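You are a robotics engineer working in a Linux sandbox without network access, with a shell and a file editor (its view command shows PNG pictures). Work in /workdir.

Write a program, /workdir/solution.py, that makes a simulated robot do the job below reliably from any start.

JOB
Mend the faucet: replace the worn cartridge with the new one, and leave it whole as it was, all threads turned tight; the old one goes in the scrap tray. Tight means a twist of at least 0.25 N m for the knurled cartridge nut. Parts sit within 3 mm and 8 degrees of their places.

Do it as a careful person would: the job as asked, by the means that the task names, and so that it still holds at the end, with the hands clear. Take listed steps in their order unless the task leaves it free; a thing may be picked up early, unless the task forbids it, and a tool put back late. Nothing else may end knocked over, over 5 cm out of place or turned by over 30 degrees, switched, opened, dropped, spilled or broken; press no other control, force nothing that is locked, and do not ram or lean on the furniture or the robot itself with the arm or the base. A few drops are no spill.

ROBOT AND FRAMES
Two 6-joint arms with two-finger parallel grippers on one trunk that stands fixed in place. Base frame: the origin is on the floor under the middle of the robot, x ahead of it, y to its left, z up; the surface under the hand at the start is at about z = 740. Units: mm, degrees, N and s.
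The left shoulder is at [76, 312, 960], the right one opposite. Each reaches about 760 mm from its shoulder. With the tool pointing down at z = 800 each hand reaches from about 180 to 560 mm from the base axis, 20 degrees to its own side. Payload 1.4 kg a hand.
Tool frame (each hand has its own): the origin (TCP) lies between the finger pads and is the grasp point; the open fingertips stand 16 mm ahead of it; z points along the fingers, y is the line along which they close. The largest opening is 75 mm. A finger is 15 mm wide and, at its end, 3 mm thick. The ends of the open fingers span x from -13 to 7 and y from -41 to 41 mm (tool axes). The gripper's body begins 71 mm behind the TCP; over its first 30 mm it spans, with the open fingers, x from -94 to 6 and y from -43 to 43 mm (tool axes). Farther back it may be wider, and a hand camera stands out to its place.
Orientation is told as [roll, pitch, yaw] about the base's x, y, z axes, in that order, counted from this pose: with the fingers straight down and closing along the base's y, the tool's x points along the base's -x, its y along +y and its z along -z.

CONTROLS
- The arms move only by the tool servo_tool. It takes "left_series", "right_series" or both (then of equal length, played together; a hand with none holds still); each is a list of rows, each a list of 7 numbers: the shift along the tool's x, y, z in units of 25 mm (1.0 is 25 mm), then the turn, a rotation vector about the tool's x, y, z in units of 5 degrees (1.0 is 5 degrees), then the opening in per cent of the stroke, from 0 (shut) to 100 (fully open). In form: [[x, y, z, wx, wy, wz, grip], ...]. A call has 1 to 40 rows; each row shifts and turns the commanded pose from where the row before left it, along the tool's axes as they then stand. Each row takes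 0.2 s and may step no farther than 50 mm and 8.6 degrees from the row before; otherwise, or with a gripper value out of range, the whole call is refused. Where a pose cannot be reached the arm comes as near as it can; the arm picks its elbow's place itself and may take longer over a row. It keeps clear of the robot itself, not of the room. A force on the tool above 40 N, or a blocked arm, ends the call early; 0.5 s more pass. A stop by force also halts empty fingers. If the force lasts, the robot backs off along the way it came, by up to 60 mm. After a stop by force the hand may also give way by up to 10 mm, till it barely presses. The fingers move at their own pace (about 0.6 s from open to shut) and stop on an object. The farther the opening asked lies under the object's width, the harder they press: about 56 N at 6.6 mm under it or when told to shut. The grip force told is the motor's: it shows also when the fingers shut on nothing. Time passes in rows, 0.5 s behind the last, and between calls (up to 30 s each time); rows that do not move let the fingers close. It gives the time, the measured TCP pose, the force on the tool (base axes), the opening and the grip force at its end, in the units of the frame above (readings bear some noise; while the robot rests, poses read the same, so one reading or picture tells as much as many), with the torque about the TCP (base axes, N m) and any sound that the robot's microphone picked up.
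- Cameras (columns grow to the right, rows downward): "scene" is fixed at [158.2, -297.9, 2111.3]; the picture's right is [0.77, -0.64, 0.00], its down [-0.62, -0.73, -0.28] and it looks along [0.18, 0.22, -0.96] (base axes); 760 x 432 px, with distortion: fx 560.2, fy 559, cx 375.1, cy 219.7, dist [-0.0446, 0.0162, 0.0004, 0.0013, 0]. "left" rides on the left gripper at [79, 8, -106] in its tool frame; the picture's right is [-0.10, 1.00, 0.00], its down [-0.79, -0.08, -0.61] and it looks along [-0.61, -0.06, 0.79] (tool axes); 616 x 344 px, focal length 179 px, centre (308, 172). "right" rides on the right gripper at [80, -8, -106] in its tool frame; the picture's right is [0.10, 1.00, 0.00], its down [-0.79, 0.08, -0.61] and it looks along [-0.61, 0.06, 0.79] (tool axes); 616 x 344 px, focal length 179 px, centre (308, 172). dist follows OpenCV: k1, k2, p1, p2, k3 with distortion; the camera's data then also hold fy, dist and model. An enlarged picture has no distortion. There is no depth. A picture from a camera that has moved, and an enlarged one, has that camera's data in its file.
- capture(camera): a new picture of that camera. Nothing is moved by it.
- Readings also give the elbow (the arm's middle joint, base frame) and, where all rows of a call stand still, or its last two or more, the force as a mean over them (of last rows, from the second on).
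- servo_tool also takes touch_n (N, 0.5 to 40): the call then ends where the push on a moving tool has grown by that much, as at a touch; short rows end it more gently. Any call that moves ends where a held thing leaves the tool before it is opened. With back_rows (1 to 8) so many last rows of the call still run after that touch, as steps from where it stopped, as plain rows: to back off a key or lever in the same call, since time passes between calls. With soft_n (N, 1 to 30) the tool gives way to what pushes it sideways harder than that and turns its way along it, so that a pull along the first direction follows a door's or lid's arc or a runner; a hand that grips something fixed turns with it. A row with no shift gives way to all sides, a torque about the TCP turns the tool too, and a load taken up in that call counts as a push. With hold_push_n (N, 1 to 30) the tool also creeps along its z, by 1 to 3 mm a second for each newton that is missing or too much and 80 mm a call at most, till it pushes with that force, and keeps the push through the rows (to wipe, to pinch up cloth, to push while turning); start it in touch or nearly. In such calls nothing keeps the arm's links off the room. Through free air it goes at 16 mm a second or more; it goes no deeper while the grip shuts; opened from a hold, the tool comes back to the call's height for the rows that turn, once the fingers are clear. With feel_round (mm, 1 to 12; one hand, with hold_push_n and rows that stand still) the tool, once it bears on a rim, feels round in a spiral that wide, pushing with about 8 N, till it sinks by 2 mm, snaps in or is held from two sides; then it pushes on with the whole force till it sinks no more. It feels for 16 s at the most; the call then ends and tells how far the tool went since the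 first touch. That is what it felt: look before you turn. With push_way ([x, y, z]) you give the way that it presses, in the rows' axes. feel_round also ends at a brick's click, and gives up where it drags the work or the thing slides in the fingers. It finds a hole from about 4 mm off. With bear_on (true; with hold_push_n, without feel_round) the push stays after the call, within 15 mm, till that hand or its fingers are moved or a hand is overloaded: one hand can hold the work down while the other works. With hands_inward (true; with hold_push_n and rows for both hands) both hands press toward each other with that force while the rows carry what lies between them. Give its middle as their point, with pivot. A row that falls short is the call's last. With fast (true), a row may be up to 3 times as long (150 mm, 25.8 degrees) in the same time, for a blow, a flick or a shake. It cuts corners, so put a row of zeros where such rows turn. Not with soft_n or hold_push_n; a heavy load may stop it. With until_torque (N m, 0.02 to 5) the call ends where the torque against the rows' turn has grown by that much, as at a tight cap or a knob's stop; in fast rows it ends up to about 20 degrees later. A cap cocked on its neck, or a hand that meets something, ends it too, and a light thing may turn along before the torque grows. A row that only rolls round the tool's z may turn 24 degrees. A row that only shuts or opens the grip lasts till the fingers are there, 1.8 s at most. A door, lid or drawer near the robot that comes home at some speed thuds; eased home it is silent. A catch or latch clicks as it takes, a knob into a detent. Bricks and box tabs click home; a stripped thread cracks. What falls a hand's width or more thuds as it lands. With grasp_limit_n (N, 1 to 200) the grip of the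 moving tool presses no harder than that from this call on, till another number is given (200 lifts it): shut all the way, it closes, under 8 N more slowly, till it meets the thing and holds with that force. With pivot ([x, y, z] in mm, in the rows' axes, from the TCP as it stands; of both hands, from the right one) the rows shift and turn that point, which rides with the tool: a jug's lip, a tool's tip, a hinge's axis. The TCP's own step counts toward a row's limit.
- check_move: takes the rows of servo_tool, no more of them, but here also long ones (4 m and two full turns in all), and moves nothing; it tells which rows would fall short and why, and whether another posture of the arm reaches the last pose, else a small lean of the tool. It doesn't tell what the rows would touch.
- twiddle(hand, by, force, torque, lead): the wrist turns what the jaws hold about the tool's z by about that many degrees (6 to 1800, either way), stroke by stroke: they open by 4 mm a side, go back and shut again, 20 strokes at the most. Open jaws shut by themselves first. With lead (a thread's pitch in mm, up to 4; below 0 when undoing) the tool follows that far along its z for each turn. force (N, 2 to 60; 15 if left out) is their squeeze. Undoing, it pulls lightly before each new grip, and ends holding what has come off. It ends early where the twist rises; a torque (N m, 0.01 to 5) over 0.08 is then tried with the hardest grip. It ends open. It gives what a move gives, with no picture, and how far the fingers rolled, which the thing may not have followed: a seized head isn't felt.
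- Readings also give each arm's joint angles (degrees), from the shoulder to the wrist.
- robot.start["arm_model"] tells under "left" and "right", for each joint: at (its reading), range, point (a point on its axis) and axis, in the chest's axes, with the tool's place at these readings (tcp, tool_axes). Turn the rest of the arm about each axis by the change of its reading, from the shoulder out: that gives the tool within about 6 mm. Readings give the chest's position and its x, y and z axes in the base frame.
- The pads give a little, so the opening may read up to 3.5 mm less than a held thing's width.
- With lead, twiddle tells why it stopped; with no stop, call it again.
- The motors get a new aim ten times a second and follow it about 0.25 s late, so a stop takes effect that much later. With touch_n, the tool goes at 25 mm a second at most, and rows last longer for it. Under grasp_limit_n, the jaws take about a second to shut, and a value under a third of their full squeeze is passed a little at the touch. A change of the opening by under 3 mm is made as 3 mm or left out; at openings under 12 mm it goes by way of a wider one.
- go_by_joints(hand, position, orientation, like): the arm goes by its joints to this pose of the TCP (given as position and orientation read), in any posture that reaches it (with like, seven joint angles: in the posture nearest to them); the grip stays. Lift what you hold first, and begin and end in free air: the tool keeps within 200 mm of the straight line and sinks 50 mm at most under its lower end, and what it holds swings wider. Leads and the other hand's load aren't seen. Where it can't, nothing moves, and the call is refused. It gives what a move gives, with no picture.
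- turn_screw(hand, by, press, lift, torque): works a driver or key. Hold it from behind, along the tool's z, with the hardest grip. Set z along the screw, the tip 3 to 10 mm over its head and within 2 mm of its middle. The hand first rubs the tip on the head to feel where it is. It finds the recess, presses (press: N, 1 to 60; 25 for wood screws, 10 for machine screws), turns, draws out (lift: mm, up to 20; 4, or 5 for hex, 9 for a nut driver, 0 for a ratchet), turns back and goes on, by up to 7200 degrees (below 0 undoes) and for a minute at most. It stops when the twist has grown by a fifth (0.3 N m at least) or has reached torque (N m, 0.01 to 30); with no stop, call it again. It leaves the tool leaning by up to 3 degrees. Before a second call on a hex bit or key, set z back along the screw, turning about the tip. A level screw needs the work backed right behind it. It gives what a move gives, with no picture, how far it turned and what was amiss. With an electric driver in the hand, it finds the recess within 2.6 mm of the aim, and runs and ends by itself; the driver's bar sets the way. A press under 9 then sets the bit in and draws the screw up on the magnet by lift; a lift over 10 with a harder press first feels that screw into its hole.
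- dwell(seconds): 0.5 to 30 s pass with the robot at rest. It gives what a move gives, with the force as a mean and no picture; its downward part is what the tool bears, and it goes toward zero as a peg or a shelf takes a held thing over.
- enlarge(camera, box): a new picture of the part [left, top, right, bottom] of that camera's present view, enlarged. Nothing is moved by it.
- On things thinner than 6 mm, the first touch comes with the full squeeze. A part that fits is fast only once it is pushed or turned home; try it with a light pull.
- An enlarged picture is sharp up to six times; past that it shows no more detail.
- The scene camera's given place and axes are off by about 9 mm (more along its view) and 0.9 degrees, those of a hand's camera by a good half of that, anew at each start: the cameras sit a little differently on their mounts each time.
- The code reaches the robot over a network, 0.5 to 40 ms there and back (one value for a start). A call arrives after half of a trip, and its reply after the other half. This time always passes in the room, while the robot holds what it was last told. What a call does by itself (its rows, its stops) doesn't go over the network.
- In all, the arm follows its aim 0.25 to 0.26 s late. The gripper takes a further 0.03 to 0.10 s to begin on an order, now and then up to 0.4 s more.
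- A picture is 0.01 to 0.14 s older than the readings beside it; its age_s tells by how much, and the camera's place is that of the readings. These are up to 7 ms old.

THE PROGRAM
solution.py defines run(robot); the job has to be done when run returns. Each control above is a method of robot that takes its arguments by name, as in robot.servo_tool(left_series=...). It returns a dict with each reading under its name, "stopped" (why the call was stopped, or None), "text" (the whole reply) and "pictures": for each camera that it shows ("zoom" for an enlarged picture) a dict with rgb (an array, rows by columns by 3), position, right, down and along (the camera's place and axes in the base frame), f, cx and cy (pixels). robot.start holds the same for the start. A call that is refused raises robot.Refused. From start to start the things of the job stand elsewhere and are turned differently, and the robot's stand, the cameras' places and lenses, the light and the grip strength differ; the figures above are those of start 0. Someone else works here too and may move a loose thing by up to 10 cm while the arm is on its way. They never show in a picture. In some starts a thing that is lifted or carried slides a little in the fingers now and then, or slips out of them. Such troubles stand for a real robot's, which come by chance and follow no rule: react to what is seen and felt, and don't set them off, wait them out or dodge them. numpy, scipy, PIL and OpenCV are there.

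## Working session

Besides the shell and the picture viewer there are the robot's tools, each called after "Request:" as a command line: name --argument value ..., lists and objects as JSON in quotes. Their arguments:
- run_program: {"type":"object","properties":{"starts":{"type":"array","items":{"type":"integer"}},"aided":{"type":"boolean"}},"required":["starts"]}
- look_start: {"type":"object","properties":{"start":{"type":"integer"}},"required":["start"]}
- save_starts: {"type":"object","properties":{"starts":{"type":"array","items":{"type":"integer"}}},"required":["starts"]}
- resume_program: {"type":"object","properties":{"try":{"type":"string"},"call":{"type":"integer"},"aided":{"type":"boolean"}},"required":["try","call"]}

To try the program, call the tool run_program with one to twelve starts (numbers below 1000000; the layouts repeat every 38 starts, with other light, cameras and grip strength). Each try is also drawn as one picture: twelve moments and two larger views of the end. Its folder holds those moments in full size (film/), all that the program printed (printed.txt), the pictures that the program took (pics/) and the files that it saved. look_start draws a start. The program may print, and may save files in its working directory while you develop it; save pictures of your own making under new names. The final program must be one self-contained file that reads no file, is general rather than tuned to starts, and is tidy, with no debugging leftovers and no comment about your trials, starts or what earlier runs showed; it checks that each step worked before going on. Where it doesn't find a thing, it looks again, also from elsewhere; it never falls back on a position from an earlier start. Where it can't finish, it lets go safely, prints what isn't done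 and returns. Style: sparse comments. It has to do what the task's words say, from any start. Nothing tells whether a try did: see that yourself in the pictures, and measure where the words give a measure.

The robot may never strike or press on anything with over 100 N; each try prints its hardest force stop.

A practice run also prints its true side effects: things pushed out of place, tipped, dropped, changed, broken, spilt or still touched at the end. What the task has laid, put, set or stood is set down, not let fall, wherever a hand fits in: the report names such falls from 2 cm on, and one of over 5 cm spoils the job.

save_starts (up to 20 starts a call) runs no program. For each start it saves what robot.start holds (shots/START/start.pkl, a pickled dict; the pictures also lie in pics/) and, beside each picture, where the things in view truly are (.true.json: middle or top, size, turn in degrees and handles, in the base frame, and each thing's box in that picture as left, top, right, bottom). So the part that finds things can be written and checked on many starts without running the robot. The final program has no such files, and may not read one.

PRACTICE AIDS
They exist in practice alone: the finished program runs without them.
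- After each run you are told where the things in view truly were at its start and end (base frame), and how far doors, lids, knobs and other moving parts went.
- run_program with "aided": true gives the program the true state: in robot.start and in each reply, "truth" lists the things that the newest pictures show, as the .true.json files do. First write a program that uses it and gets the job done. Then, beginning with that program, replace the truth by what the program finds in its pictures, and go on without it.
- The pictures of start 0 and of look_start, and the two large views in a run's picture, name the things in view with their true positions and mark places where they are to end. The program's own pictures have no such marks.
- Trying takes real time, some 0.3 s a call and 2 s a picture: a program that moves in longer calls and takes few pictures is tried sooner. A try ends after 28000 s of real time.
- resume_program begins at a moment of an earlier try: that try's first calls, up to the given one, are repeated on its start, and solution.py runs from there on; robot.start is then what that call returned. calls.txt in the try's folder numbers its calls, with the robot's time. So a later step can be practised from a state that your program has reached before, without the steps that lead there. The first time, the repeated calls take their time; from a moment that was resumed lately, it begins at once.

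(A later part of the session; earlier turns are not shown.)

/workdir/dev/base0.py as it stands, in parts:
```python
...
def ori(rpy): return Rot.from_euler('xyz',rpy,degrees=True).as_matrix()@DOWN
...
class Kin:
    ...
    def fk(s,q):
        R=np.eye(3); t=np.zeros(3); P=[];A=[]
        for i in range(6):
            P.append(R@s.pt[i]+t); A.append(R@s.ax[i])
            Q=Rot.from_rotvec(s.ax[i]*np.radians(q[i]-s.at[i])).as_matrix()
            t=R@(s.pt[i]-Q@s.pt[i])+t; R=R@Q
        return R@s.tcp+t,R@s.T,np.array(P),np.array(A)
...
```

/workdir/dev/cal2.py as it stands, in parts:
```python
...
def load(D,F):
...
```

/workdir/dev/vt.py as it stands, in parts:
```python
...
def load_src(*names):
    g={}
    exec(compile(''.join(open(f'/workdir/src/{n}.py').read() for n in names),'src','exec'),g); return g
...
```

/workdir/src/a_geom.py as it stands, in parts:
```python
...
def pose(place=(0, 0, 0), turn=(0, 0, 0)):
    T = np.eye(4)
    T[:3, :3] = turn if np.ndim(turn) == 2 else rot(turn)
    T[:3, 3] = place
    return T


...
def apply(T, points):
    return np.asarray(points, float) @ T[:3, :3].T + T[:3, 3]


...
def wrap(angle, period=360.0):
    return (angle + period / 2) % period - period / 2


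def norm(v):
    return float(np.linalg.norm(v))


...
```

View /workdir/start0/pics/000_scene.png

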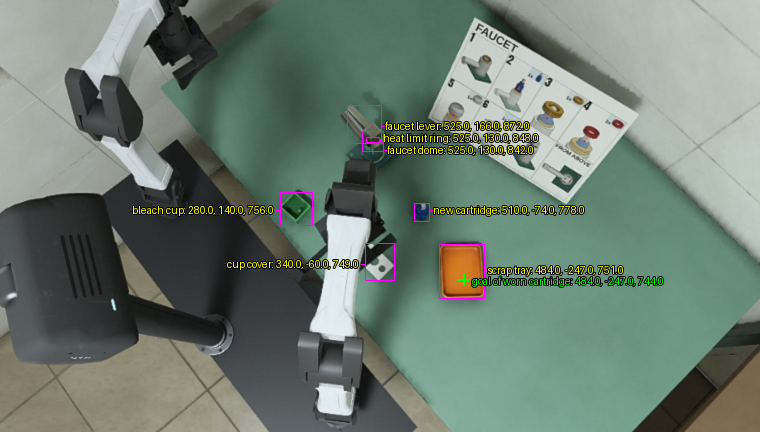

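```bash
cd /workdir; python3 -c "
import pickle,numpy as np
np.set_printoptions(precision=2,suppress=True,linewidth=200)
d=pickle.load(open('/tmp/calfit.pkl','rb'))
s,L=d[5]
print(s.keys()); print(s['arm_model']); print(s['pictures']['scene'].keys(), {k:v for k,v in s['pictures']['scene'].items() if k!='rgb'})
for r,T,c,m in L: print(r['left_position'],r['left_orientation'],r['left_joint angles'],np.sqrt(np.diag(c)),round(m,2))
"; cat shots/0/pics/000_scene.true.json | head -c 3000
```

```text
dict_keys(['stopped', 'text', 'time_s', 'left_position', 'left_orientation', 'left_wrist_force', 'left_torque', 'left_grip_width', 'left_gripper_force', 'left_joint angles', 'left_elbow', 'right_position', 'right_orientation', 'right_wrist_force', 'right_torque', 'right_grip_width', 'right_gripper_force', 'right_joint angles', 'right_elbow', 'chest position', 'chest axes', 'truth', 'arm_model'])
{'left': {'at': [5.1, -0.76, 0.01, 97.48, 83.18, 90.48, 5.07], 'range': [[-148.0, 173.0], [-88.0, 118.0], [0.0, 0.0], [2.0, 175.0], [-88.0, 88.0], [2.0, 178.0], [-118.0, 118.0]], 'point': [[60.0, 300.0, -40.9], [79.9, 298.2, 0.0], [79.9, 298.2, 0.0], [76.4, 298.5, 264.0], [325.8, 276.2, 294.9], [365.2, 272.7, 221.0], [326.0, 276.5, 185.6]], 'axis': [[0.0, 0.0, -1.0], [0.0889, 0.996, 0.0], [0.0, 0.0, 0.0], [0.0889, 0.996, 0.0], [0.0889, 0.996, 0.0], [0.996, -0.0889, 0.0018], [-0.0025, -0.0081, 1.0]], 'slides': [False, False, False, False, False, False, False], 'tcp': [282.3, 277.6, 54.5], 'tool_axes': [[-1.0, 0.0006, -0.0025], [0.0005, 1.0, 0.0081], [0.0025, 0.0081, -1.0]]}, 'right': {'at': [0.06, 26.47, 0.0, 93.66, 59.55, 90.36, -0.3], 'range': [[-148.0, 173.0], [-88.0, 118.0], [0.0, 0.0], [2.0, 175.0], [-88.0, 88.0], [2.0, 178.0], [-118.0, 118.0]], 'point': [[60.0, -300.0, -40.9], [80.0,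 -300.0, 0.0], [80.0, -300.0, 0.0], [197.7, -299.8, 236.3], [439.7, -299.6, 165.2], [479.6, -299.6, 91.5], [440.3, -299.8, 55.9]], 'axis': [[0.0, 0.0, 1.0], [-0.001, 1.0, 0.0], [0.0, 0.0, 0.0], [-0.001, 1.0, 0.0], [-0.001, 1.0, 0.0], [-1.0, -0.001, -0.0055], [0.0055, -0.0062, -1.0]], 'slides': [False, False, False, False, False, False, False], 'tcp': [397.0, -300.9, -75.3], 'tool_axes': [[-1.0, -0.0063, -0.0055], [-0.0062, 1.0, -0.0063], [0.0055, -0.0062, -1.0]]}}
{"time_s": 0.0, "things": [{"name": "new cartridge", "centre": [510.0, -74.0, 778.0], "size": [35.0, 38.0, 76.0], "yaw": -29.0, "tilt": 0, "foot_top_z": [740.0, 816.0], "box": [414, 203, 429, 221]}, {"name": "heat limit ring", "centre": [525.0, 130.0, 848.0], "size": [32.0, 32.0, 11.0], "yaw": -180.0, "tilt": 0, "foot_top_z": [843.0, 854.0], "box": [366, 137, 379, 142]}, {"name": "faucet lever", "centre": [525.0, 166.0, 872.0], "size": [30.0, 101.0, 24.0], "yaw": -180.0, "tilt": 3, "foot_top_z": [858.0, 887.0], "box": [347, 105, 381, 143]}, {"name": "faucet dome", "centre": [525.0, 130.0, 842.0], "size": [53.0, 53.0, 32.0], "yaw": -180.0, "tilt": 0, "foot_top_z": [826.0, 858.0], "box": [362, 131, 383, 151]}, {"name": "scrap tray", "top": [484.0, -247.0, 744.0], "size": [120.0, 90.0], "yaw": 50.0}, {"name": "cup cover", "centre": [340.0, -60.0, 749.0], "size": [140.0, 53.0, 18.0], "yaw": -86.0, "tilt": 0, "foot_top_z": [740.0, 758.0], "box": [365, 243, 394, 280]}, {"name": "bleach cup", "centre": [280.0, 140.0, 756.0], "size": [56.0, 53.0, 32.0], "yaw": -82.0, "tilt": 0, "foot_top_z": [740.0, 772.0], "box": [280, 192, 312, 225]}, {"name": "scrap tray", "centre": [484.0, -247.0, 751.0], "size": [130.0, 100.0, 22.0], "yaw": 50.0, "tilt": 0, "foot_top_z": [740.0, 762.0], "box": [439, 244, 484, 298]}]}Traceback (most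 recent call last):
  File "<string>", line 6, in <module>
    print(s.keys()); print(s['arm_model']); print(s['pictures']['scene'].keys(), {k:v for k,v in s['pictures']['scene'].items() if k!='rgb'})
                                                  ~^^^^^^^^^^^^
KeyError: 'pictures'
```

```bash
cd /workdir; cat > /tmp/k1.py <<'E'
import sys; sys.path.insert(0,'/workdir/dev')
from vt import *
from base0 import Kin, ori
globals().update(load_src('a_geom'))
from scipy.optimize import least_squares
d=pickle.load(open('/tmp/calfit.pkl','rb'))
for st in (5,6):
    s,L=d[st]; K=Kin(s,'left')
    tr=[t for t in s['truth'] if t['name']=='faucet dome'][0]['centre']; F0=pose((tr[0],tr[1],740))
    print(st,tr)
    for r,T,c,m in L:
        Tr=pose(r['left_position'],ori(r['left_orientation']))
        Tt=F0@inv(T)
        q=np.array(r['left_joint angles'])[[0,1,3,4,5,6]]
        p,R,P,A=K.fk(q)
        J=np.vstack([np.cross(A,p-P).T*np.pi/180,A.T])
        e=np.r_[Tt[:3,3]-Tr[:3,3],Rotation.from_matrix(Tt[:3,:3]@Tr[:3,:3].T).as_rotvec(degrees=True)]
        print(np.round(q).astype(int),'e',e,'dq',np.linalg.solve(J,e),'sd',np.sqrt(np.diag(c))[[0,2,3,5]],round(m,2), 'fk',np.round(norm(p-Tr[:3,3]),1))
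E
python3 /tmp/k1.py
```

```text
5 [425.0, 230.0, 842.0]
[ 8 27 81 60 86 19] e [-2.12 -0.21  1.34  0.78 -0.18 -2.42] dq [ 0.43 -0.26 -0.01  0.37  0.34 -2.13] sd [0.23 0.84 0.11 0.24] 0.6 fk 0.7
[ 2 20 91 71 89 64] e [-1.72 -1.4   2.01  0.03 -0.38 -2.29] dq [ 0.42 -0.4   0.03  0.02  0.12 -1.86] sd [0.24 0.96 0.13 0.24] 0.54 fk 0.6
[13 27 80 68 84 -4] e [ 0.19  2.55  1.48  0.45  0.03 -2.22] dq [-0.02  0.22 -0.68  0.82  0.23 -2.28] sd [0.21 0.81 0.13 0.23] 0.55 fk 0.7
[ 17  33  71  82  96 -20] e [ 1.85  0.53  2.38 -0.08  0.12 -2.22] dq [ 0.11  0.11 -0.7   0.46  0.08 -2.12] sd [0.24 1.31 0.19 0.31] 0.55 fk 0.6
[ 8 15 95 66 89 92] e [-2.37 -1.84  1.79  0.6  -0.09 -2.17] dq [ 0.56 -0.12 -0.37  0.51  0.49 -1.65] sd [0.22 0.95 0.16 0.26] 0.59 fk 0.4
[ 15  20  88  71  88 -48] e [ 1.81  0.68  0.32  0.15  0.44 -1.97] dq [-0.    0.59 -0.82  0.75  0.03 -1.98] sd [0.24 1.35 0.21 0.34] 0.57 fk 0.6
[ 13  37  68  77 100 -14] e [ 1.09 -0.99  2.89 -0.17  0.4  -2.65] dq [ 0.29  0.08 -0.77  0.61 -0.2  -2.4 ] sd [0.18 1.02 0.19 0.29] 0.55 fk 0.4
[ 2 18 92 73 88 74] e [-1.82 -1.16  0.8   0.13 -0.27 -2.1 ] dq [ 0.38 -0.27  0.12 -0.07  0.21 -1.71] sd [0.23 0.95 0.13 0.24] 0.59 fk 0.3
[-2 18 97 62 83 61] e [-2.6  -0.88  1.62  0.25 -0.42 -2.41] dq [ 0.31 -0.41  0.09  0.16  0.09 -2.13] sd [0.23 0.88 0.13 0.25] 0.55 fk 0.6
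[ 4 30 79 82 84 65] e [ 0.56  0.22  1.76 -0.16 -0.56 -1.66] dq [ 0.13 -0.03 -0.47  0.08  0.19 -1.53] sd [0.22 1.05 0.15 0.26] 0.58 fk 0.4
[12 24 86 74 96 54] e [-0.38  0.46  0.74 -0.1   0.27 -1.75] dq [ 0.05  0.19 -0.39  0.27 -0.05 -1.72] sd [0.29 0.92 0.15 0.25] 0.52 fk 0.4
[ 11  32  73  74  86 -42] e [ 1.14 -0.37  2.34  0.36  0.01 -2.21] dq [ 0.32  0.25 -0.9   0.86  0.3  -1.91] sd [0.17 0.76 0.19 0.22] 0.61 fk 0.3
[ 0 24 90 68 81 68] e [-2.21 -1.22  1.7   0.28 -0.33 -2.14] dq [ 0.42 -0.23 -0.16  0.34  0.32 -1.73] sd [0.2  0.93 0.13 0.24] 0.59 fk 0.4
[ 10  20  90  77  96 100] e [-0.28 -1.18  2.11 -0.14 -0.15 -1.95] dq [ 0.21 -0.08 -0.39  0.11  0.09 -1.75] sd [0.2  0.77 0.15 0.22] 0.6 fk 0.8
[ 8 29 77 77 97 50] e [-0.92 -1.66  1.61 -0.03 -0.04 -2.04] dq [ 0.43 -0.19 -0.08  0.03  0.06 -1.62] sd [0.2  0.84 0.12 0.21] 0.59 fk 0.4
[ 5 30 77 75 81 29] e [-1.44 -0.15  2.01  0.22 -0.51 -2.37] dq [ 0.4  -0.32 -0.1   0.22  0.33 -1.98] sd [0.24 1.03 0.14 0.26] 0.56 fk 0.3
[ 18  20  90  62  91 -34] e [ 0.86  1.38  0.84  0.52  0.37 -2.02] dq [-0.    0.33 -0.6   0.75  0.08 -2.06] sd [0.21 1.05 0.15 0.24] 0.59 fk 0.2
[-1 22 87 66 81 84] e [-2.52 -1.65  1.15  0.38 -0.29 -2.03] dq [ 0.36 -0.25 -0.01  0.23  0.26 -1.71] sd [0.18 0.79 0.12 0.2 ] 0.63 fk 0.6
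[ 13  22  88  62 100  53] e [-1.35  1.36  0.37  0.37  0.23 -1.95] dq [ 0.01 -0.12  0.09  0.01  0.06 -1.99] sd [0.21 0.73 0.13 0.24] 0.54 fk 0.3
[ 7 28 80 64 87 18] e [-1.9  -0.22  1.84  0.5  -0.25 -2.21] dq [ 0.38 -0.44  0.18  0.17  0.26 -1.89] sd [0.15 0.8  0.11 0.19] 0.62 fk 0.5
[10 31 72 79 96 95] e [-0.7  -0.31  1.54  0.12  0.14 -1.81] dq [ 0.11  0.19 -0.65  0.46  0.15 -1.7 ] sd [0.17 0.72 0.14 0.21] 0.63 fk 0.3
[ 13  31  72  69  89 -26] e [ 1.08  1.95  1.33  0.49  0.27 -1.98] dq [-0.05  0.44 -0.95  0.93  0.13 -2.06] sd [0.16 0.86 0.16 0.26] 0.57 fk 0.5
[ 7 26 81 72 87 36] e [-1.94 -0.85  1.69  0.45 -0.41 -2.28] dq [ 0.55 -0.44  0.14  0.04  0.45 -1.74] sd [0.25 0.95 0.14 0.24] 0.55 fk 0.3
[ 5 18 94 54 89 -4] e [-0.89  0.08  1.33  0.42  0.43 -2.4 ] dq [ 0.2   0.21 -0.61  0.91 -0.15 -2.23] sd [0.22 0.76 0.13 0.22] 0.54 fk 0.6
[13 32 72 72 98 62] e [-1.4   0.51  1.81  0.37  0.25 -1.83] dq [ 0.14  0.03 -0.46  0.53  0.19 -1.72] sd [0.16 0.68 0.14 0.22] 0.6 fk 0.4
[-4 29 81 76 80 84] e [-0.72 -1.21  0.85 -0.04 -0.63 -2.02] dq [ 0.24 -0.12 -0.05 -0.15  0.09 -1.81] sd [0.18 0.75 0.12 0.2 ] 0.65 fk 0.3
[10 19 92 56 85 -1] e [-0.53  2.43  1.56  0.69  0.14 -2.09] dq [-0.03  0.15 -0.63  0.94  0.13 -2.22] sd [0.22 0.7  0.12 0.22] 0.55 fk 0.6
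[ 14  24  84  69  95 -36] e [ 1.76  0.58  0.97  0.22  0.62 -1.9 ] dq [ 0.03  0.62 -1.03  0.9  -0.01 -1.88] sd [0.22 1.48 0.21 0.33] 0.57 fk 0.2
[-1 18 95 64 85 66] e [-2.54 -1.23  1.18  0.25 -0.19 -2.2 ] dq [ 0.36 -0.29  0.06  0.19  0.16 -1.85] sd [0.2  0.91 0.12 0.23] 0.58 fk 0.5
[ 22  32  73  76  97 -42] e [ 1.43  0.91  2.21  0.34  0.55 -1.91] dq [ 0.    0.4  -1.01  1.    0.11 -1.93] sd [0.18 0.81 0.17 0.22] 0.59 fk 0.7
6 [425.0, 230.0, 842.0]
[ 8 27 80 60 85 19] e [-1.87  0.4  -0.29  1.16  1.06 -1.53] dq [ 0.41  0.96 -1.52  1.88  0.73 -1.31] sd [0.2  0.76 0.1  0.2 ] 0.65 fk 0.5
[ 2 20 91 71 89 64] e [-0.99 -0.77  0.77  0.61  0.82 -1.67] dq [ 0.52  0.81 -1.28  1.33  0.63 -1.12] sd [0.22 0.86 0.12 0.23] 0.58 fk 0.4
[13 27 80 68 84 -4] e [-0.07  4.    1.36  0.9   1.2  -1.23] dq [-0.21  1.25 -2.09  2.36  0.47 -1.5 ] sd [0.21 0.84 0.12 0.23] 0.58 fk 0.3
[ 17  33  71  82  96 -20] e [ 2.24  2.68  3.14  0.52  1.2  -1.24] dq [-0.22  1.49 -2.71  2.36  0.28 -1.45] sd [0.23 1.28 0.18 0.3 ] 0.59 fk 0.5
[ 8 15 95 66 89 92] e [-1.68  0.63  0.02  1.19  1.24 -1.24] dq [ 0.37  1.08 -1.67  2.    0.95 -0.93] sd [0.2  0.86 0.15 0.24] 0.61 fk 0.2
[ 15  20  88  71  88 -48] e [ 0.79  3.19  1.27  0.63  1.59 -1.23] dq [-0.33  1.47 -2.07  2.35  0.2  -1.56] sd [0.24 1.36 0.21 0.33] 0.6 fk 0.4
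[ 13  36  68  77 100 -14] e [ 1.65  0.07  2.81  0.34  1.46 -1.8 ] dq [ 0.14  1.63 -3.    2.57  0.04 -1.69] sd [0.17 1.   0.18 0.27] 0.61 fk 0.3
[ 2 18 92 73 88 74] e [-1.93 -0.64  0.94  0.74  1.07 -1.59] dq [ 0.54  0.85 -1.37  1.64  0.76 -1.01] sd [0.21 0.9  0.13 0.22] 0.61 fk 0.4
[-2 18 97 62 82 61] e [-2.08 -0.89  0.02  0.78  1.3  -1.29] dq [ 0.54  0.96 -1.45  1.88  0.76 -0.81] sd [0.22 0.86 0.12 0.23] 0.6 fk 0.2
[ 4 30 79 82 84 65] e [ 0.75  1.3   2.1   0.56  0.66 -1.18] dq [ 0.15  1.07 -2.06  1.77  0.7  -0.91] sd [0.22 0.96 0.14 0.25] 0.62 fk 0.1
[12 24 85 74 96 54] e [-0.84  2.25  1.62  0.73  1.22 -1.33] dq [ 0.03  1.03 -1.65  1.84  0.55 -1.27] sd [0.28 0.87 0.14 0.24] 0.54 fk 0.3
[ 11  32  72  74  86 -42] e [ 0.55  0.94  2.14  0.72  1.19 -1.38] dq [ 0.14  1.42 -2.53  2.51  0.44 -1.25] sd [0.17 0.74 0.18 0.22] 0.65 fk 0.1
[ 0 24 90 68 80 68] e [-1.3  -0.95  0.28  0.77  1.1  -1.47] dq [ 0.55  1.08 -1.72  1.89  0.8  -0.91] sd [0.2  0.89 0.13 0.23] 0.62 fk 0.3
[ 11  20  90  77  96 100] e [ 0.31  1.22  0.99  0.75  1.05 -1.3 ] dq [ 0.1   1.2  -1.81  1.67  0.68 -1.14] sd [0.17 0.68 0.14 0.2 ] 0.64 fk 0.3
[ 8 29 77 77 98 50] e [-0.54 -0.67  1.46  0.63  0.97 -1.59] dq [ 0.46  0.98 -1.68  1.59  0.55 -1.11] sd [0.2  0.81 0.12 0.21] 0.61 fk 0.4
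[ 4 30 77 75 81 29] e [-1.15  0.35  2.39  0.77  0.96 -1.61] dq [ 0.41  1.07 -2.11  2.25  0.73 -1.19] sd [0.22 1.01 0.14 0.25] 0.61 fk 0.5
[ 18  20  90  62  91 -34] e [-0.15  3.63  0.42  0.86  1.51 -1.25] dq [-0.32  1.18 -1.64  2.14  0.12 -1.61] sd [0.21 1.09 0.14 0.23] 0.58 fk 0.5
[-1 23 87 66 81 84] e [-2.15 -1.19 -0.69  0.95  1.29 -1.26] dq [ 0.56  1.03 -1.62  1.99  0.92 -0.78] sd [0.17 0.75 0.12 0.19] 0.66 fk 0.5
[ 13  22  89  62 100  53] e [-1.7   2.46 -0.25  0.97  1.25 -1.36] dq [ 0.01  0.85 -1.17  1.51  0.49 -1.44] sd [0.2  0.7  0.13 0.21] 0.58 fk 0.5
[ 7 29 79 64 87 18] e [-1.61  0.12  0.32  1.    1.01 -1.4 ] dq [ 0.43  0.89 -1.46  1.75  0.73 -1.08] sd [0.15 0.77 0.11 0.19] 0.63 fk 0.4
[10 31 72 79 96 95] e [-0.45  1.43  0.44  0.86  1.08 -1.1 ] dq [ 0.09  1.24 -2.05  1.93  0.69 -0.98] sd [0.17 0.68 0.14 0.21] 0.65 fk 0.2
[ 13  30  73  69  88 -26] e [ 0.07  3.49  0.86  0.86  1.52 -1.32] dq [-0.22  1.55 -2.5   2.66  0.28 -1.59] sd [0.17 0.93 0.17 0.29] 0.6 fk 0.3
[ 7 26 81 72 87 36] e [-1.59  0.11  0.67  0.91  0.93 -1.7 ] dq [ 0.49  0.9  -1.45  1.66  0.76 -1.23] sd [0.24 0.91 0.13 0.24] 0.59 fk 0.3
[ 5 18 94 54 89 -4] e [-1.68  0.46  0.37  0.7   1.67 -1.57] dq [ 0.22  1.21 -1.79  2.34  0.21 -1.44] sd [0.21 0.71 0.12 0.22] 0.58 fk 0.3
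[13 33 72 72 98 62] e [-1.38  2.08  1.11  0.94  1.18 -1.31] dq [ 0.06  1.06 -1.92  2.05  0.58 -1.3 ] sd [0.15 0.63 0.13 0.21] 0.65 fk 0.8
[-4 29 81 76 80 84] e [-0.71 -1.47  0.35  0.59  1.15 -1.3 ] dq [ 0.54  1.24 -2.01  2.    0.74 -0.7 ] sd [0.18 0.73 0.11 0.21] 0.66 fk 0.4
[10 19 92 56 84 -2] e [-1.27  3.33  0.27  1.05  1.42 -0.98] dq [-0.1   1.13 -1.71  2.28  0.52 -1.23] sd [0.21 0.66 0.12 0.21] 0.58 fk 0.3
[ 14  24  84  69  95 -36] e [ 1.5   2.48  0.85  0.52  1.64 -1.28] dq [-0.27  1.59 -2.29  2.28  0.04 -1.56] sd [0.22 1.43 0.21 0.33] 0.59 fk 0.3
[-1 19 95 64 85 66] e [-1.94 -0.67  0.33  0.81  1.25 -1.52] dq [ 0.53  0.97 -1.52  1.86  0.79 -1.02] sd [0.19 0.82 0.11 0.21] 0.64 fk 0.4
[ 22  32  73  76  98 -42] e [ 0.98  3.37  1.95  1.03  1.47 -0.95] dq [-0.26  1.44 -2.37  2.51  0.39 -1.22] sd [0.18 0.78 0.16 0.22] 0.63 fk 0.1
```

```bash
cd /workdir; ls runs/002_start0/pics | head -30; ls runs/015_start5/pics | tr '\n' ' ' ; cat dev/mont.py; cat runs/015_start5/pics/*_zoom.json | head -30; python3 -c "
import pickle
s=pickle.load(open('shots/0/start.pkl','rb'))
for k,p in s['pictures'].items(): print(k,{a:b for a,b in p.items() if a!='rgb'})
"
```

```text
000_left.json
000_left.png
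000_right.json
000_right.png
000_scene.json
000_scene.png
001_zoom.json
001_zoom.png
002_zoom.json
002_zoom.png
003_zoom.json
003_zoom.png
004_zoom.json
004_zoom.png
005_zoom.json
005_zoom.png
006_zoom.json
006_zoom.png
305_zoom.json 305_zoom.png 314_zoom.json 314_zoom.png 316_zoom.json 316_zoom.png 318_zoom.json 318_zoom.png 320_zoom.json 320_zoom.png 321_zoom.json 321_zoom.png 322_zoom.json 322_zoom.png 326_zoom.json 326_zoom.png 330_zoom.json 330_zoom.png 335_zoom.json 335_zoom.png 340_zoom.json 340_zoom.png 344_zoom.json 344_zoom.png 348_zoom.json 348_zoom.png 352_zoom.json 352_zoom.png 357_zoom.json 357_zoom.png import sys,glob,os
from PIL import Image, ImageDraw
def mont(files,out,cols=2,scale=1):
    ims=[Image.open(f).convert('RGB') for f in files]
    w=int(max(i.width for i in ims)*scale);h=int(max(i.height for i in ims)*scale)
    W=Image.new('RGB',(w*cols,h*((len(ims)+cols-1)//cols)))
    for k,(im,f) in enumerate(zip(ims,files)):
        if scale!=1: im=im.resize((int(im.width*scale),int(im.height*scale)),Image.LANCZOS)
        ImageDraw.Draw(im).text((3,3),os.path.basename(f),fill=(255,255,0))
        W.paste(im,((k%cols)*w,(k//cols)*h))
    W.save(out)
if __name__=='__main__':
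    D=sys.argv[1]
    if D=='last': D=sorted(glob.glob('/workdir/runs/*'))[-1]
    else: D=glob.glob(f'/workdir/runs/{D}*')[0]
    pat=sys.argv[2] if len(sys.argv)>2 else 'zoom'
    fs=sorted(glob.glob(D+f'/pics/*{pat}*.png'),key=lambda f:int(os.path.basename(f).split('_')[0]))
    if len(sys.argv)>3: fs=eval('fs['+sys.argv[3]+']')
    cols=int(sys.argv[4]) if len(sys.argv)>4 else 2
    print(len(fs)); mont(fs,'/tmp/m.png',cols,float(sys.argv[5]) if len(sys.argv)>5 else 1)
{"position": [375.6, -103.9, 849.1], "right": [-0.9905, 0.1146, -0.0756], "down": [-0.0802, -0.0352, 0.9962], "along": [0.1115, 0.9928, 0.044], "f": 895.3, "cx": 336.5, "cy": 232.5, "age_s": 0.018}{"position": [419.5, 152.1, 998.7], "right": [-0.9953, 0.0964, 0.0113], "down": [0.0831, 0.787, 0.6113], "along": [0.05, 0.6093, -0.7914], "f": 537.0, "cx": 307.6, "cy": 327.2, "age_s": 0.038}{"position": [344.4, 238.6, 1002.9], "right": [0.0875, 0.9961, -0.0007], "down": [0.7865, -0.0686, 0.6139], "along": [0.6115, -0.0543, -0.7894], "f": 537.0, "cx": 311.3, "cy": 327.3, "age_s": 0.024}{"position": [433.7, 312.0, 999.2], "right": [0.996, -0.0887, -0.0081], "down": [-0.0651, -0.7871, 0.6133], "along": [-0.0607, -0.6103, -0.7898], "f": 537.0, "cx": 309.0, "cy": 319.7, "age_s": 0.046}{"position": [354.4, 314.7, 967.1], "right": [0.7759, 0.63, 0.0321], "down": [0.3229, -0.4402, 0.8378], "along": [0.542, -0.6397, -0.545], "f": 537.3, "cx": 320.2, "cy": 407.2, "age_s": 0.053}{"position": [375.5, -103.8, 849.1], "right": [-0.9905, 0.1144, -0.0756], "down": [-0.0801, -0.0352, 0.9962], "along": [0.1113, 0.9928, 0.044], "f": 537.0, "cx": 318.9, "cy": 287.9, "age_s": 0.046}{"position": [375.5, -103.8, 849.1], "right": [-0.9905, 0.1144, -0.0756], "down": [-0.0801, -0.0352, 0.9962], "along": [0.1113, 0.9928, 0.044], "f":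 895.3, "cx": -87.0, "cy": 476.5, "age_s": 0.043}{"position": [270.1, 46.5, 951.6], "right": [-0.8113, 0.5844, -0.0139], "down": [0.4586, 0.6511, 0.6047], "along": [0.3625, 0.4842, -0.7963], "f": 716.3, "cx": 291.6, "cy": 332.0, "age_s": 0.033}{"position": [206.0, 117.2, 915.9], "right": [0.0807, 0.9965, 0.0221], "down": [0.5294, -0.0616, 0.8461], "along": [0.8445, -0.0566, -0.5326], "f": 716.3, "cx": 308.0, "cy": 419.6, "age_s": 0.041}{"position": [207.2, 182.4, 873.6], "right": [0.5517, 0.832, 0.0589], "down": [0.1405, -0.1623, 0.9767], "along": [0.8221, -0.5305, -0.2065], "f": 716.3, "cx": 336.4, "cy": 491.2, "age_s": 0.055}{"position": [411.2, 455.2, 913.2], "right": [0.9955, -0.0943, 0.0123], "down": [-0.0826, -0.7928, 0.6039], "along": [-0.0472, -0.6022, -0.7969], "f": 895.3, "cx": 329.0, "cy": 344.5, "age_s": 0.055}{"position": [280.9, 385.2, 869.1], "right": [0.0914, 0.9947, 0.0491], "down": [0.361, -0.0791, 0.9292], "along": [0.9281, -0.0672, -0.3662], "f": 537.3, "cx": 319.9, "cy": 395.5, "age_s": 0.027}{"position": [233.7, 349.9, 918.6], "right": [0.098, 0.9951, -0.0056], "down": [0.7801, -0.0734, 0.6214], "along": [0.6179, -0.0653, -0.7835], "f": 895.3, "cx": 309.0, "cy": 386.0, "age_s": 0.047}{"position": [231.8, 256.2, 899.3], "right": [0.098, 0.995, -0.0134], "down": [0.7817, -0.0686, 0.62], "along": [0.616, -0.0712, -0.7846], "f": 895.3, "cx": 299.5, "cy": 334.5, "age_s": 0.033}{"position": [480.0, 409.4, 903.7], "right": [0.9101, 0.4142, 0.013], "down": [0.3176, -0.7173, 0.6201], "along": [0.2662, -0.5602, -0.7844], "f": 895.3, "cx": 322.5, "cy": 349.0, "age_s": 0.05}scene {'position': array([ 158.2, -297.9, 2111.3]), 'right': array([ 0.7658, -0.6431,  0.    ]), 'down': array([-0.6168, -0.7344, -0.2831]), 'along': array([ 0.182 ,  0.2168, -0.9591]), 'f':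 560.2, 'cx': 375.1, 'cy': 219.7, 'fy': 559.0, 'dist': array([-0.0446,  0.0162,  0.0004,  0.0013,  0.    ]), 'model': 'radial', 'age_s': 0.088}
right {'position': array([ 183.5,  -78.6, 1123.7]), 'right': array([-0.1006,  0.9949,  0.0123]), 'down': array([0.7886, 0.0722, 0.6106]), 'along': array([ 0.6066,  0.0711, -0.7918]), 'f': 179.1, 'cx': 308.0, 'cy': 172.0, 'age_s': 0.035}
left {'position': array([ 165.5,  489.2, 1119.9]), 'right': array([0.0972, 0.9952, 0.0143]), 'down': array([ 0.7873, -0.0856,  0.6105]), 'along': array([ 0.6089, -0.0482, -0.7918]), 'f': 179.1, 'cx': 308.0, 'cy': 172.0, 'age_s': 0.039}
```

```bash
cd /workdir; python3 dev/mont.py 015 zoom 0:15 3 0.75
```

```text
15
```

View /tmp/m.png

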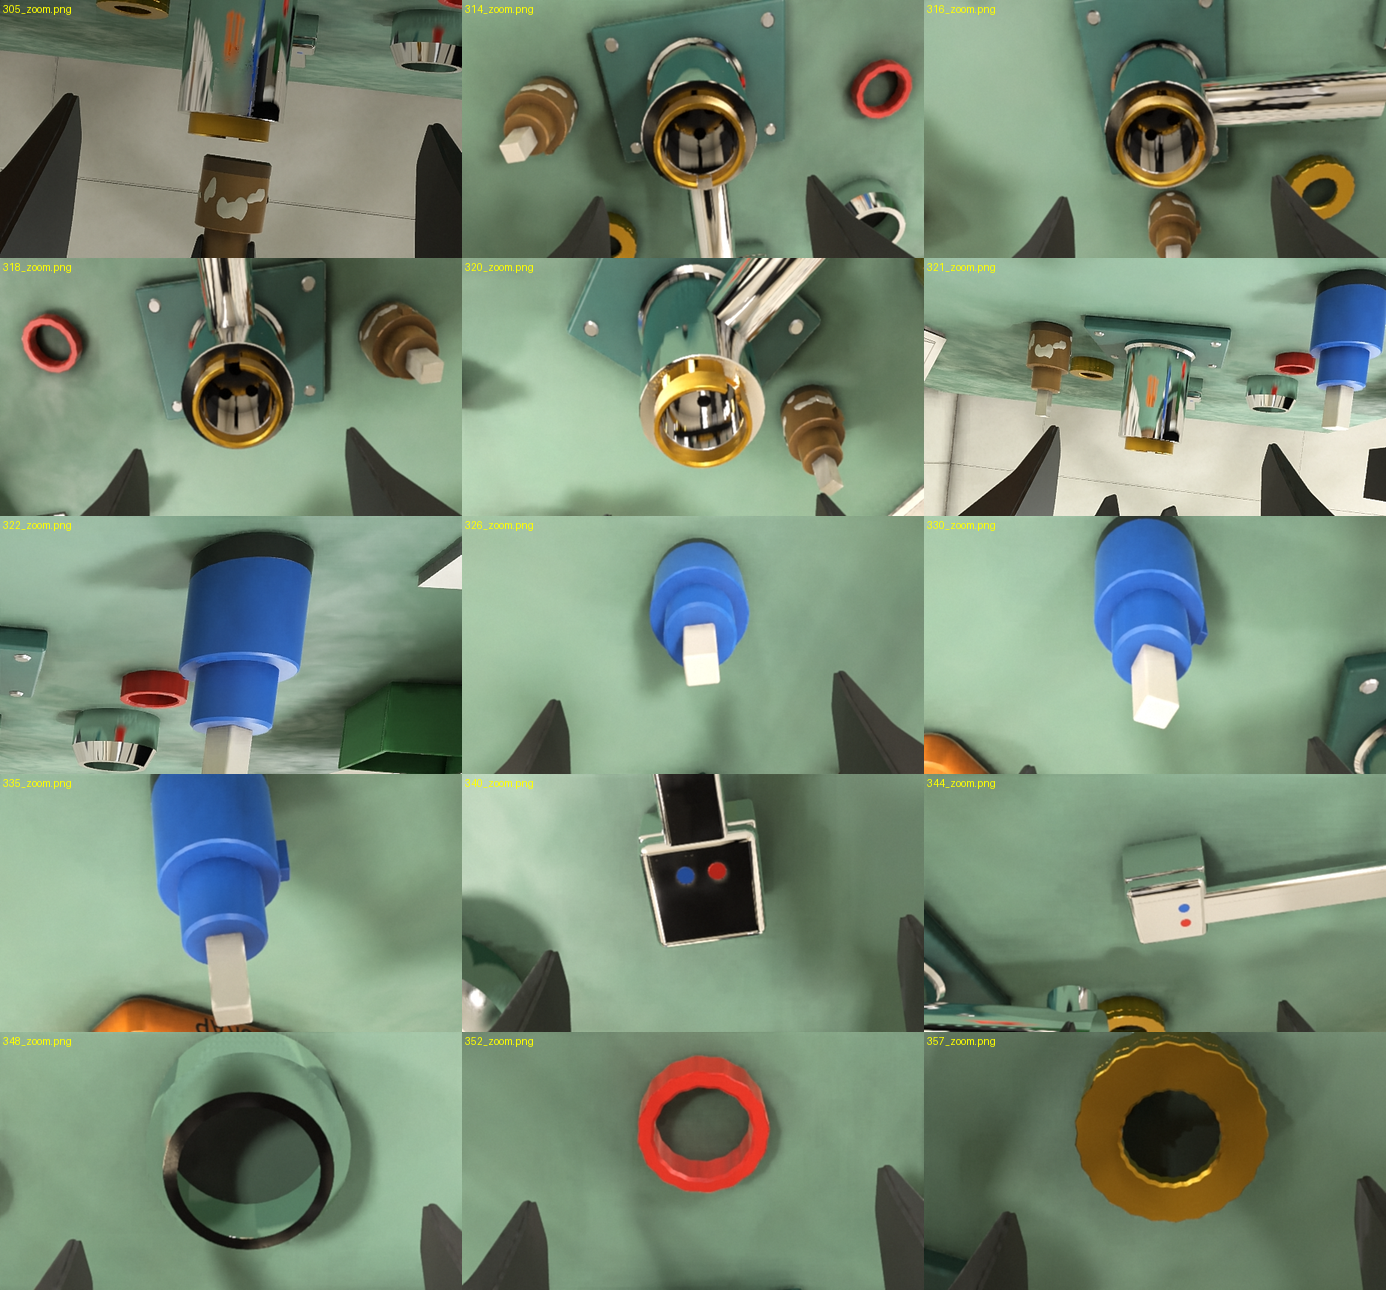

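```bash
cd /workdir; cat > src/d_chain.py <<'E'


# ---------------------------------------------------------------- the arms

def about(axis, angles):
    return Rotation.from_rotvec(np.radians(angles)[:, None] * axis).as_matrix()


def angle_about(axis, a, b):
    return np.degrees(np.arctan2(np.cross(a, b) @ axis, (a * b).sum(-1) - (a @ axis) * (b @ axis)))


class Chain:
    """An arm's kinematics, for many poses at once: a swivel, three parallel hinges and a wrist."""

    def __init__(self, model, chest):
        moving = [i for i, (low, high) in enumerate(model['range']) if high > low]
        self.at, self.range = np.array(model['at'])[moving], np.array(model['range'])[moving]
        self.points = apply(chest, np.array(model['point'])[moving])
        self.axes = np.array(model['axis'])[moving] @ chest[:3, :3].T
        self.axes /= np.linalg.norm(self.axes, axis=1)[:, None]
        self.tool = chest @ pose(model['tcp'], Rotation.from_matrix(np.transpose(model['tool_axes'])).as_matrix())
        self.wrist = self.points[5] + self.axes[5] * ((self.points[4] - self.points[5]) @ self.axes[5])

    def poses(self, joints):
        T = np.tile(self.tool, (len(joints), 1, 1))
        for i in range(5, -1, -1):
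            R = about(self.axes[i], joints[:, i] - self.at[i])
            T[:, :3, 3] -= self.points[i]
            T[:, :3] = R @ T[:, :3]
            T[:, :3, 3] += self.points[i]
        return T

    def joints(self, poses):
        """Joint angles with the elbow up, and by how many degrees they keep off their limits."""
        (swivel, hinge, _, _, side, roll), (base, shoulder, elbow, fore) = self.axes, self.points[:4]
        turn = poses[:, :3, :3] @ self.tool[:3, :3].T
        wrist = poses[:, :3, 3] + turn @ (self.wrist - self.tool[:3, 3]) - base
        aside = np.degrees(np.arcsin((self.wrist - base) @ hinge / np.linalg.norm(wrist[:, :2], axis=1).clip(1)))
        q0 = angle_about(swivel, np.cross(hinge, UP), wrist) - aside * (swivel @ UP)
        back = about(swivel, -q0)
        turn, wrist = back @ turn, np.einsum('nij,nj->ni', back, wrist) + base
        along, lean = turn @ roll, np.cross(side, roll) @ hinge
        q4 = np.degrees(np.arcsin(np.clip(along @ hinge, -1, 1)) - np.arcsin(roll @ hinge)) * np.sign(lean)
        leant = about(side, q4)
        pitch = angle_about(hinge, leant @ roll, along)
        q5 = angle_about(roll, hinge @ turn, hinge @ leant)
        reach = wrist - about(hinge, pitch) @ (self.wrist - fore) - shoulder
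        upper, lower = norm(np.cross(hinge, elbow - shoulder)), norm(np.cross(hinge, fore - elbow))
        bend = (np.square(np.cross(hinge, reach)).sum(1) - upper ** 2 - lower ** 2) / (2 * upper * lower)
        q2 = np.degrees(np.arccos(np.clip(bend, -1, 1))) - angle_about(hinge, elbow - shoulder, fore - elbow)
        q1 = angle_about(hinge, elbow - shoulder + about(hinge, q2) @ (fore - elbow), reach)
        q = wrap(self.at + np.c_[q0, q1, q2, pitch - q1 - q2, q4, q5])
        spare = np.minimum(q - self.range[:, 0], self.range[:, 1] - q).min(1)
        return q, np.where(abs(bend) < 0.97, spare, -90.0)
E
cat > /tmp/k2.py <<'E'
import sys; sys.path.insert(0,'/workdir/dev')
from vt import *
globals().update(load_src('a_geom','d_chain'))
rng=np.random.default_rng(0)
for n in (0,5,9):
  s=pickle.load(open(f'/workdir/shots/{n}/start.pkl','rb'))
  for side in ('left','right'):
    K=Chain(s['arm_model'][side],pose(s['chest position'],np.transpose(s['chest axes'])))
    q=np.c_[rng.uniform(-80,80,999),rng.uniform(-20,70,999),rng.uniform(25,130,999),rng.uniform(0,88,999),rng.uniform(40,140,999),rng.uniform(-118,118,999)]
    T=K.poses(q); t=time.time(); q2,m=K.joints(T); t=time.time()-t
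    ok=np.linalg.norm(T[:,:2,3]-K.points[0,:2],axis=1)>200
    print(n,side,np.percentile(abs(q2-q)[ok],99,axis=0),round(t,3))
    R=pose(s[side+'_position'],Rotation.from_euler('xyz',s[side+'_orientation'],degrees=True).as_matrix()@TOOL_DOWN)
    print('   ',K.joints(R[None])[0][0],s[side+'_joint angles'], s['chest position'])
s=pickle.load(open(f'/workdir/shots/0/start.pkl','rb'))
K=Chain(s['arm_model']['left'],pose(s['chest position'],np.transpose(s['chest axes'])))
yaws=np.arange(-180,180,5)
def runs(ok):
    out=[];a=None
    for y,o in zip(list(yaws)+[999],list(ok)+[False]):
        if o and a is None: a=y
        if not o and a is not None: out.append((int(a),int(p))); a=None
        p=y
    return out
for xy in ((525,130),(525,180),(525,230),(525,330),(475,130),(475,230),(425,130),(425,330)):
    for z in (757,845,860,880,905,930):
        print(xy,z,[runs(K.joints(np.array([pose((*xy,z),(0,0,y))@pose(turn=TOOL_DOWN)@pose(turn=(0,t,0))@pose((3,0,0)) for y in yaws]))[1]>1.5) for t in (0,-10,-20)])
E
python3 /tmp/k2.py
```

```text
0 left [0.01 0.02 0.03 0.02 0.   0.  ] 0.002
    [-38.21   4.59  92.24  82.67  90.62 -38.11] [-38.3, 4.6, 0.0, 92.1, 82.8, 90.6, -38.2] [-0.0, 0.2, 960.2]
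0 right [0. 0. 0. 0. 0. 0.] 0.002
    [42.71 14.84 79.49 85.42 89.43 42.52] [42.8, 14.8, 0.0, 79.5, 85.4, 89.4, 42.5] [-0.0, 0.2, 960.2]
5 left [0. 0. 0. 0. 0. 0.] 0.002
    [ 5.14 -0.72 97.45 83.22 90.51  5.14] [5.1, -0.8, 0.0, 97.5, 83.2, 90.5, 5.1] [-0.0, -0.0, 959.9]
5 right [0.01 0.02 0.04 0.02 0.01 0.01] 0.002
    [ 0.07 26.52 93.58 59.59 90.4  -0.33] [0.1, 26.5, 0.0, 93.7, 59.6, 90.4, -0.3] [-0.0, -0.0, 959.9]
9 left [0.   0.01 0.02 0.01 0.   0.  ] 0.002
    [10.85  6.39 89.74 83.74 90.43 10.65] [10.9, 6.4, 0.0, 89.8, 83.7, 90.4, 10.7] [-0.1, -0.1, 959.9]
9 right [0.01 0.02 0.04 0.02 0.01 0.01] 0.002
    [-0.31 26.55 93.52 59.63 90.2  -0.41] [-0.4, 26.5, 0.0, 93.5, 59.6, 90.2, -0.4] [-0.1, -0.1, 959.9]
(525, 130) 757 [[(-140, -55), (15, 100)], [(-135, 95)], [(-130, 90)]]
(525, 130) 845 [[(-140, -85), (40, 100)], [(-135, 95)], [(-125, 85)]]
(525, 130) 860 [[(-140, -90), (50, 100)], [(-135, 95)], [(-120, 80)]]
(525, 130) 880 [[(-140, -100), (60, 100)], [(-135, 95)], [(-110, 70)]]
(525, 130) 905 [[(-140, -120), (80, 100)], [(-90, 50)], [(-100, 60)]]
(525, 130) 930 [[], [], [(-90, 50)]]
(525, 180) 757 [[(-135, 105)], [(-130, 100)], [(-125, 95)]]
(525, 180) 845 [[(-135, -45), (15, 105)], [(-130, 100)], [(-125, 95)]]
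(525, 180) 860 [[(-135, -55), (25, 105)], [(-130, 100)], [(-125, 95)]]
(525, 180) 880 [[(-135, -70), (40, 105)], [(-130, 100)], [(-115, 85)]]
(525, 180) 905 [[(-135, -95), (65, 105)], [(-125, 95)], [(-105, 75)]]
(525, 180) 930 [[(-135, -120), (90, 105)], [(-80, 50)], [(-95, 65)]]
(525, 230) 757 [[(-125, 110)], [(-125, 105)], [(-120, 100)]]
(525, 230) 845 [[(-125, 110)], [(-125, 105)], [(-120, 100)]]
(525, 230) 860 [[(-125, 110)], [(-125, 105)], [(-120, 100)]]
(525, 230) 880 [[(-125, -40), (25, 110)], [(-125, 105)], [(-115, 100)]]
(525, 230) 905 [[(-125, -70), (55, 110)], [(-125, 105)], [(-105, 90)]]
(525, 230) 930 [[(-125, -100), (80, 110)], [(-100, 80)], [(-95, 75)]]
(525, 330) 757 [[(-115, 120)], [(-110, 120)], [(-105, 115)]]
(525, 330) 845 [[(-115, 120)], [(-110, 120)], [(-105, 115)]]
(525, 330) 860 [[(-115, 120)], [(-110, 120)], [(-105, 115)]]
(525, 330) 880 [[(-115, -15), (20, 120)], [(-110, 120)], [(-105, 115)]]
(525, 330) 905 [[(-115, -50), (60, 120)], [(-110, 120)], [(-95, 105)]]
(525, 330) 930 [[(-115, -80), (85, 120)], [(-95, 100)], [(-85, 90)]]
(475, 130) 757 [[(-140, 95)], [(-135, 95)], [(-135, 90)]]
(475, 130) 845 [[(-140, 95)], [(-135, 95)], [(-135, 90)]]
(475, 130) 860 [[(-140, 95)], [(-135, 95)], [(-135, 90)]]
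(475, 130) 880 [[(-140, 95)], [(-135, 95)], [(-135, 90)]]
(475, 130) 905 [[(-140, 95)], [(-135, 95)], [(-130, 85)]]
(475, 130) 930 [[(-140, -80), (35, 95)], [(-135, 95)], [(-120, 75)]]
(475, 230) 757 [[(-130, 110)], [(-125, 105)], [(-120, 100)]]
(475, 230) 845 [[(-130, 110)], [(-125, 105)], [(-120, 100)]]
(475, 230) 860 [[(-130, 110)], [(-125, 105)], [(-120, 100)]]
(475, 230) 880 [[(-130, 110)], [(-125, 105)], [(-120, 100)]]
(475, 230) 905 [[(-130, 110)], [(-125, 105)], [(-120, 100)]]
(475, 230) 930 [[(-130, 110)], [(-125, 105)], [(-120, 100)]]
(425, 130) 757 [[(-145, 95)], [(-140, 90)], [(-135, 85)]]
(425, 130) 845 [[(-145, 95)], [(-140, 90)], [(-135, 85)]]
(425, 130) 860 [[(-145, 95)], [(-140, 90)], [(-135, 85)]]
(425, 130) 880 [[(-145, 95)], [(-140, 90)], [(-135, 85)]]
(425, 130) 905 [[(-145, 95)], [(-140, 90)], [(-135, 85)]]
(425, 130) 930 [[(-145, 95)], [(-140, 90)], [(-135, 85)]]
(425, 330) 757 [[(-115, 125)], [(-110, 120)], [(-105, 115)]]
(425, 330) 845 [[(-115, 125)], [(-110, 120)], [(-105, 115)]]
(425, 330) 860 [[(-115, 125)], [(-110, 120)], [(-105, 115)]]
(425, 330) 880 [[(-115, 125)], [(-110, 120)], [(-105, 115)]]
(425, 330) 905 [[(-115, 125)], [(-110, 120)], [(-105, 115)]]
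(425, 330) 930 [[(-115, 125)], [(-110, 120)], [(-105, 115)]]
```

```bash
cd /workdir; cat >> /tmp/k2.py <<'E'
print('----')
for z in (878,890,900,910):
  for y,t in ((90,0),(90,-5),(90,-10),(90,5),(-90,0),(-90,-5),(-90,-10),(-90,-15),(60,-5),(0,-10),(0,-7),(-20,-10)):
    q,m=K.joints((pose((525,130,z),(0,0,y))@pose(turn=TOOL_DOWN)@pose(turn=(0,t,0))@pose((3,0,0)))[None]); print(z,y,t,q[0],m)
E
python3 /tmp/k2.py | sed -n '/----/,$p'; python3 - <<'E'
import json,glob
for n in range(20):
    t=json.load(open(f'/workdir/shots/{n}/pics/000_scene.true.json'))['things']
    import pickle
    A={}
    for f in glob.glob(f'/workdir/shots/{n}/pics/*.true.json'):
        for t in json.load(open(f))['things']:
            if 'centre' in t: A[t['name']]=(int(t['centre'][0]),int(t['centre'][1]),int(t['yaw']))
    print(n,A.get('faucet dome',A.get('faucet lever')),'new',A.get('new cartridge'),'tray',A.get('scrap tray'),[ (k,v) for k,v in A.items() if k not in('faucet dome','faucet lever','new cartridge','scrap tray','bleach cup','cup cover','heat limit ring')])
E
```

```text
----
878 90 0 [ 15.53  52.81  51.29  75.9   90.   105.53] [12.1]
878 90 -5 [ 17.19  55.11  46.38  79.99  94.77 107.25] [8.01]
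878 90 -10 [ 18.84  58.18  40.27  84.81  99.45 109.12] [3.19]
878 90 5 [ 13.87  51.08  55.4   72.31  85.14 103.93] [14.07]
878 -90 0 [ 24.43  69.22  19.74  91.03  89.99 -65.57] [-90.]
878 -90 -5 [ 22.92  61.81  33.69  82.55  85.39 -67.  ] [5.45]
878 -90 -10 [ 21.35  57.71  41.17  77.45  80.69 -68.35] [10.55]
878 -90 -15 [ 19.73  54.63  46.88  73.32  75.89 -69.63] [14.68]
878 60 -5 [17.13 59.83 37.48 81.57 94.87 77.08] [6.43]
878 0 -10 [19.66 57.38 41.98 71.21 93.34 19.38] [16.79]
878 0 -7 [19.32 64.42 28.52 80.45 92.31 19.19] [7.55]
878 -20 -10 [20.1  57.36 42.04 70.59 90.01  0.1 ] [17.41]
890 90 0 [ 15.53  52.89  48.41  78.69  90.   105.53] [9.31]
890 90 -5 [ 17.19  55.44  43.02  83.01  94.77 107.25] [4.99]
890 90 -10 [ 18.84  58.95  36.05  88.25  99.45 109.12] [-0.25]
890 90 5 [ 13.87  50.99  52.85  74.96  85.14 103.93] [13.04]
890 -90 0 [ 24.43  70.88  13.76  95.35  89.99 -65.57] [-90.]
890 -90 -5 [ 22.92  63.42  27.78  86.84  85.39 -67.  ] [-90.]
890 -90 -10 [ 21.35  58.4   37.11  80.81  80.69 -68.35] [7.19]
890 -90 -15 [ 19.73  54.96  43.54  76.33  75.89 -69.63] [11.67]
890 60 -5 [17.13 60.87 32.74 85.28 94.87 77.08] [2.72]
890 0 -10 [19.66 58.   38.06 74.5  93.34 19.38] [13.5]
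890 0 -7 [19.32 68.25 18.08 87.05 92.31 19.19] [-90.]
890 -20 -10 [20.1  57.97 38.14 73.88 90.01  0.1 ] [14.12]
900 90 0 [ 15.53  53.15  45.67  81.18  90.   105.53] [6.82]
900 90 -5 [ 17.19  55.99  39.72  85.77  94.77 107.25] [2.23]
900 90 -10 [ 18.84  60.1   31.54  91.62  99.45 109.12] [-3.62]
900 90 5 [ 13.87  51.05  50.46  77.28  85.14 103.93] [10.72]
900 -90 0 [ 24.43  69.85  13.76  96.39  89.99 -65.57] [-90.]
900 -90 -5 [ 22.92  67.03  18.25  92.76  85.39 -67.  ] [-90.]
900 -90 -10 [ 21.35  59.43  32.84  84.05  80.69 -68.35] [3.95]
900 -90 -15 [ 19.73  55.49  40.26  79.08  75.89 -69.63] [8.92]
900 60 -5 [17.13 62.49 27.26 89.13 94.87 77.08] [-90.]
900 0 -10 [19.66 58.92 34.01 77.64 93.34 19.38] [10.36]
900 0 -7 [19.32 69.33 13.76 90.3  92.31 19.19] [-90.]
900 -20 -10 [20.1  58.89 34.11 77.   90.01  0.1 ] [11.]
910 90 0 [ 15.53  53.62  42.51  83.87  90.   105.53] [4.13]
910 90 -5 [ 17.19  56.88  35.74  88.86  94.77 107.25] [-0.86]
910 90 -10 [ 18.84  62.24  25.03  95.98  99.45 109.12] [-90.]
910 90 5 [ 13.87  51.28  47.77  79.75  85.14 103.93] [8.25]
910 -90 0 [ 24.43  68.83  13.76  97.41  89.99 -65.57] [-90.]
910 -90 -5 [ 22.92  68.19  13.76  96.09  85.39 -67.  ] [-90.]
910 -90 -10 [ 21.35  61.25  26.98  88.1   80.69 -68.35] [-90.]
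910 -90 -15 [ 19.73  56.35  36.33  82.14  75.89 -69.63] [5.86]
910 60 -5 [17.13 68.05 13.76 97.07 94.87 77.08] [-90.]
910 0 -10 [19.66 60.51 28.62 81.44 93.34 19.38] [6.56]
910 0 -7 [19.32 68.3  13.76 91.32 92.31 19.19] [-90.]
910 -20 -10 [20.1  60.45 28.76 80.78 90.01  0.1 ] [7.22]
0 (525, 130, -180) new (510, -74, -29) tray (484, -247, 50) []
1 (425, 330, -180) new (460, 452, 113) tray (407, 151, 171) []
2 (525, 330, -180) new (436, 160, 134) tray (525, -100, -90) []
3 (475, 180, -180) new (650, 248, -97) tray (511, -119, -82) []
4 (525, 130, -180) new (530, -61, -86) tray (476, -176, -2) []
5 (425, 230, -180) new (315, 111, 149) tray (453, -28, -166) []
6 (425, 230, -180) new (540, -92, -47) tray (478, 67, 72) []
7 (525, 230, -180) new (522, 21, 77) tray (525, -200, -90) []
8 (475, 180, -180) new (566, 22, 76) tray (423, -181, 138) [('leaflet', (750, -49, -100))]
9 (475, 180, -180) new (344, 254, -91) tray (487, -199, -179) []
10 (525, 130, -180) new (481, 35, 153) tray (525, -300, -90) []
11 (525, 230, -180) new (518, -75, -143) tray (493, 70, -94) [('leaflet', (772, -79, -92))]
12 (525, 180, -180) new (519, 66, 72) tray (475, -155, 176) []
13 (475, 130, -180) new (331, -205, -30) tray (475, -300, -90) []
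14 (525, 180, -180) new (645, 97, 21) tray (525, -250, -90) []
15 (425, 280, -180) new (325, 223, 69) tray (445, 116, 68) [('worn cartridge', (425, 281, -180))]
16 (475, 280, -180) new (523, 167, -65) tray (475, -150, -90) []
17 (475, 280, -180) new (558, 131, -139) tray (432, 21, 138) []
18 (475, 330, -180) new (590, 150, -5) tray (413, 216, -22) []
19 (425, 180, -180) new (477, -20, -36) tray (347, -156, -11) [('worn cartridge', (425, 181, -180))]
```

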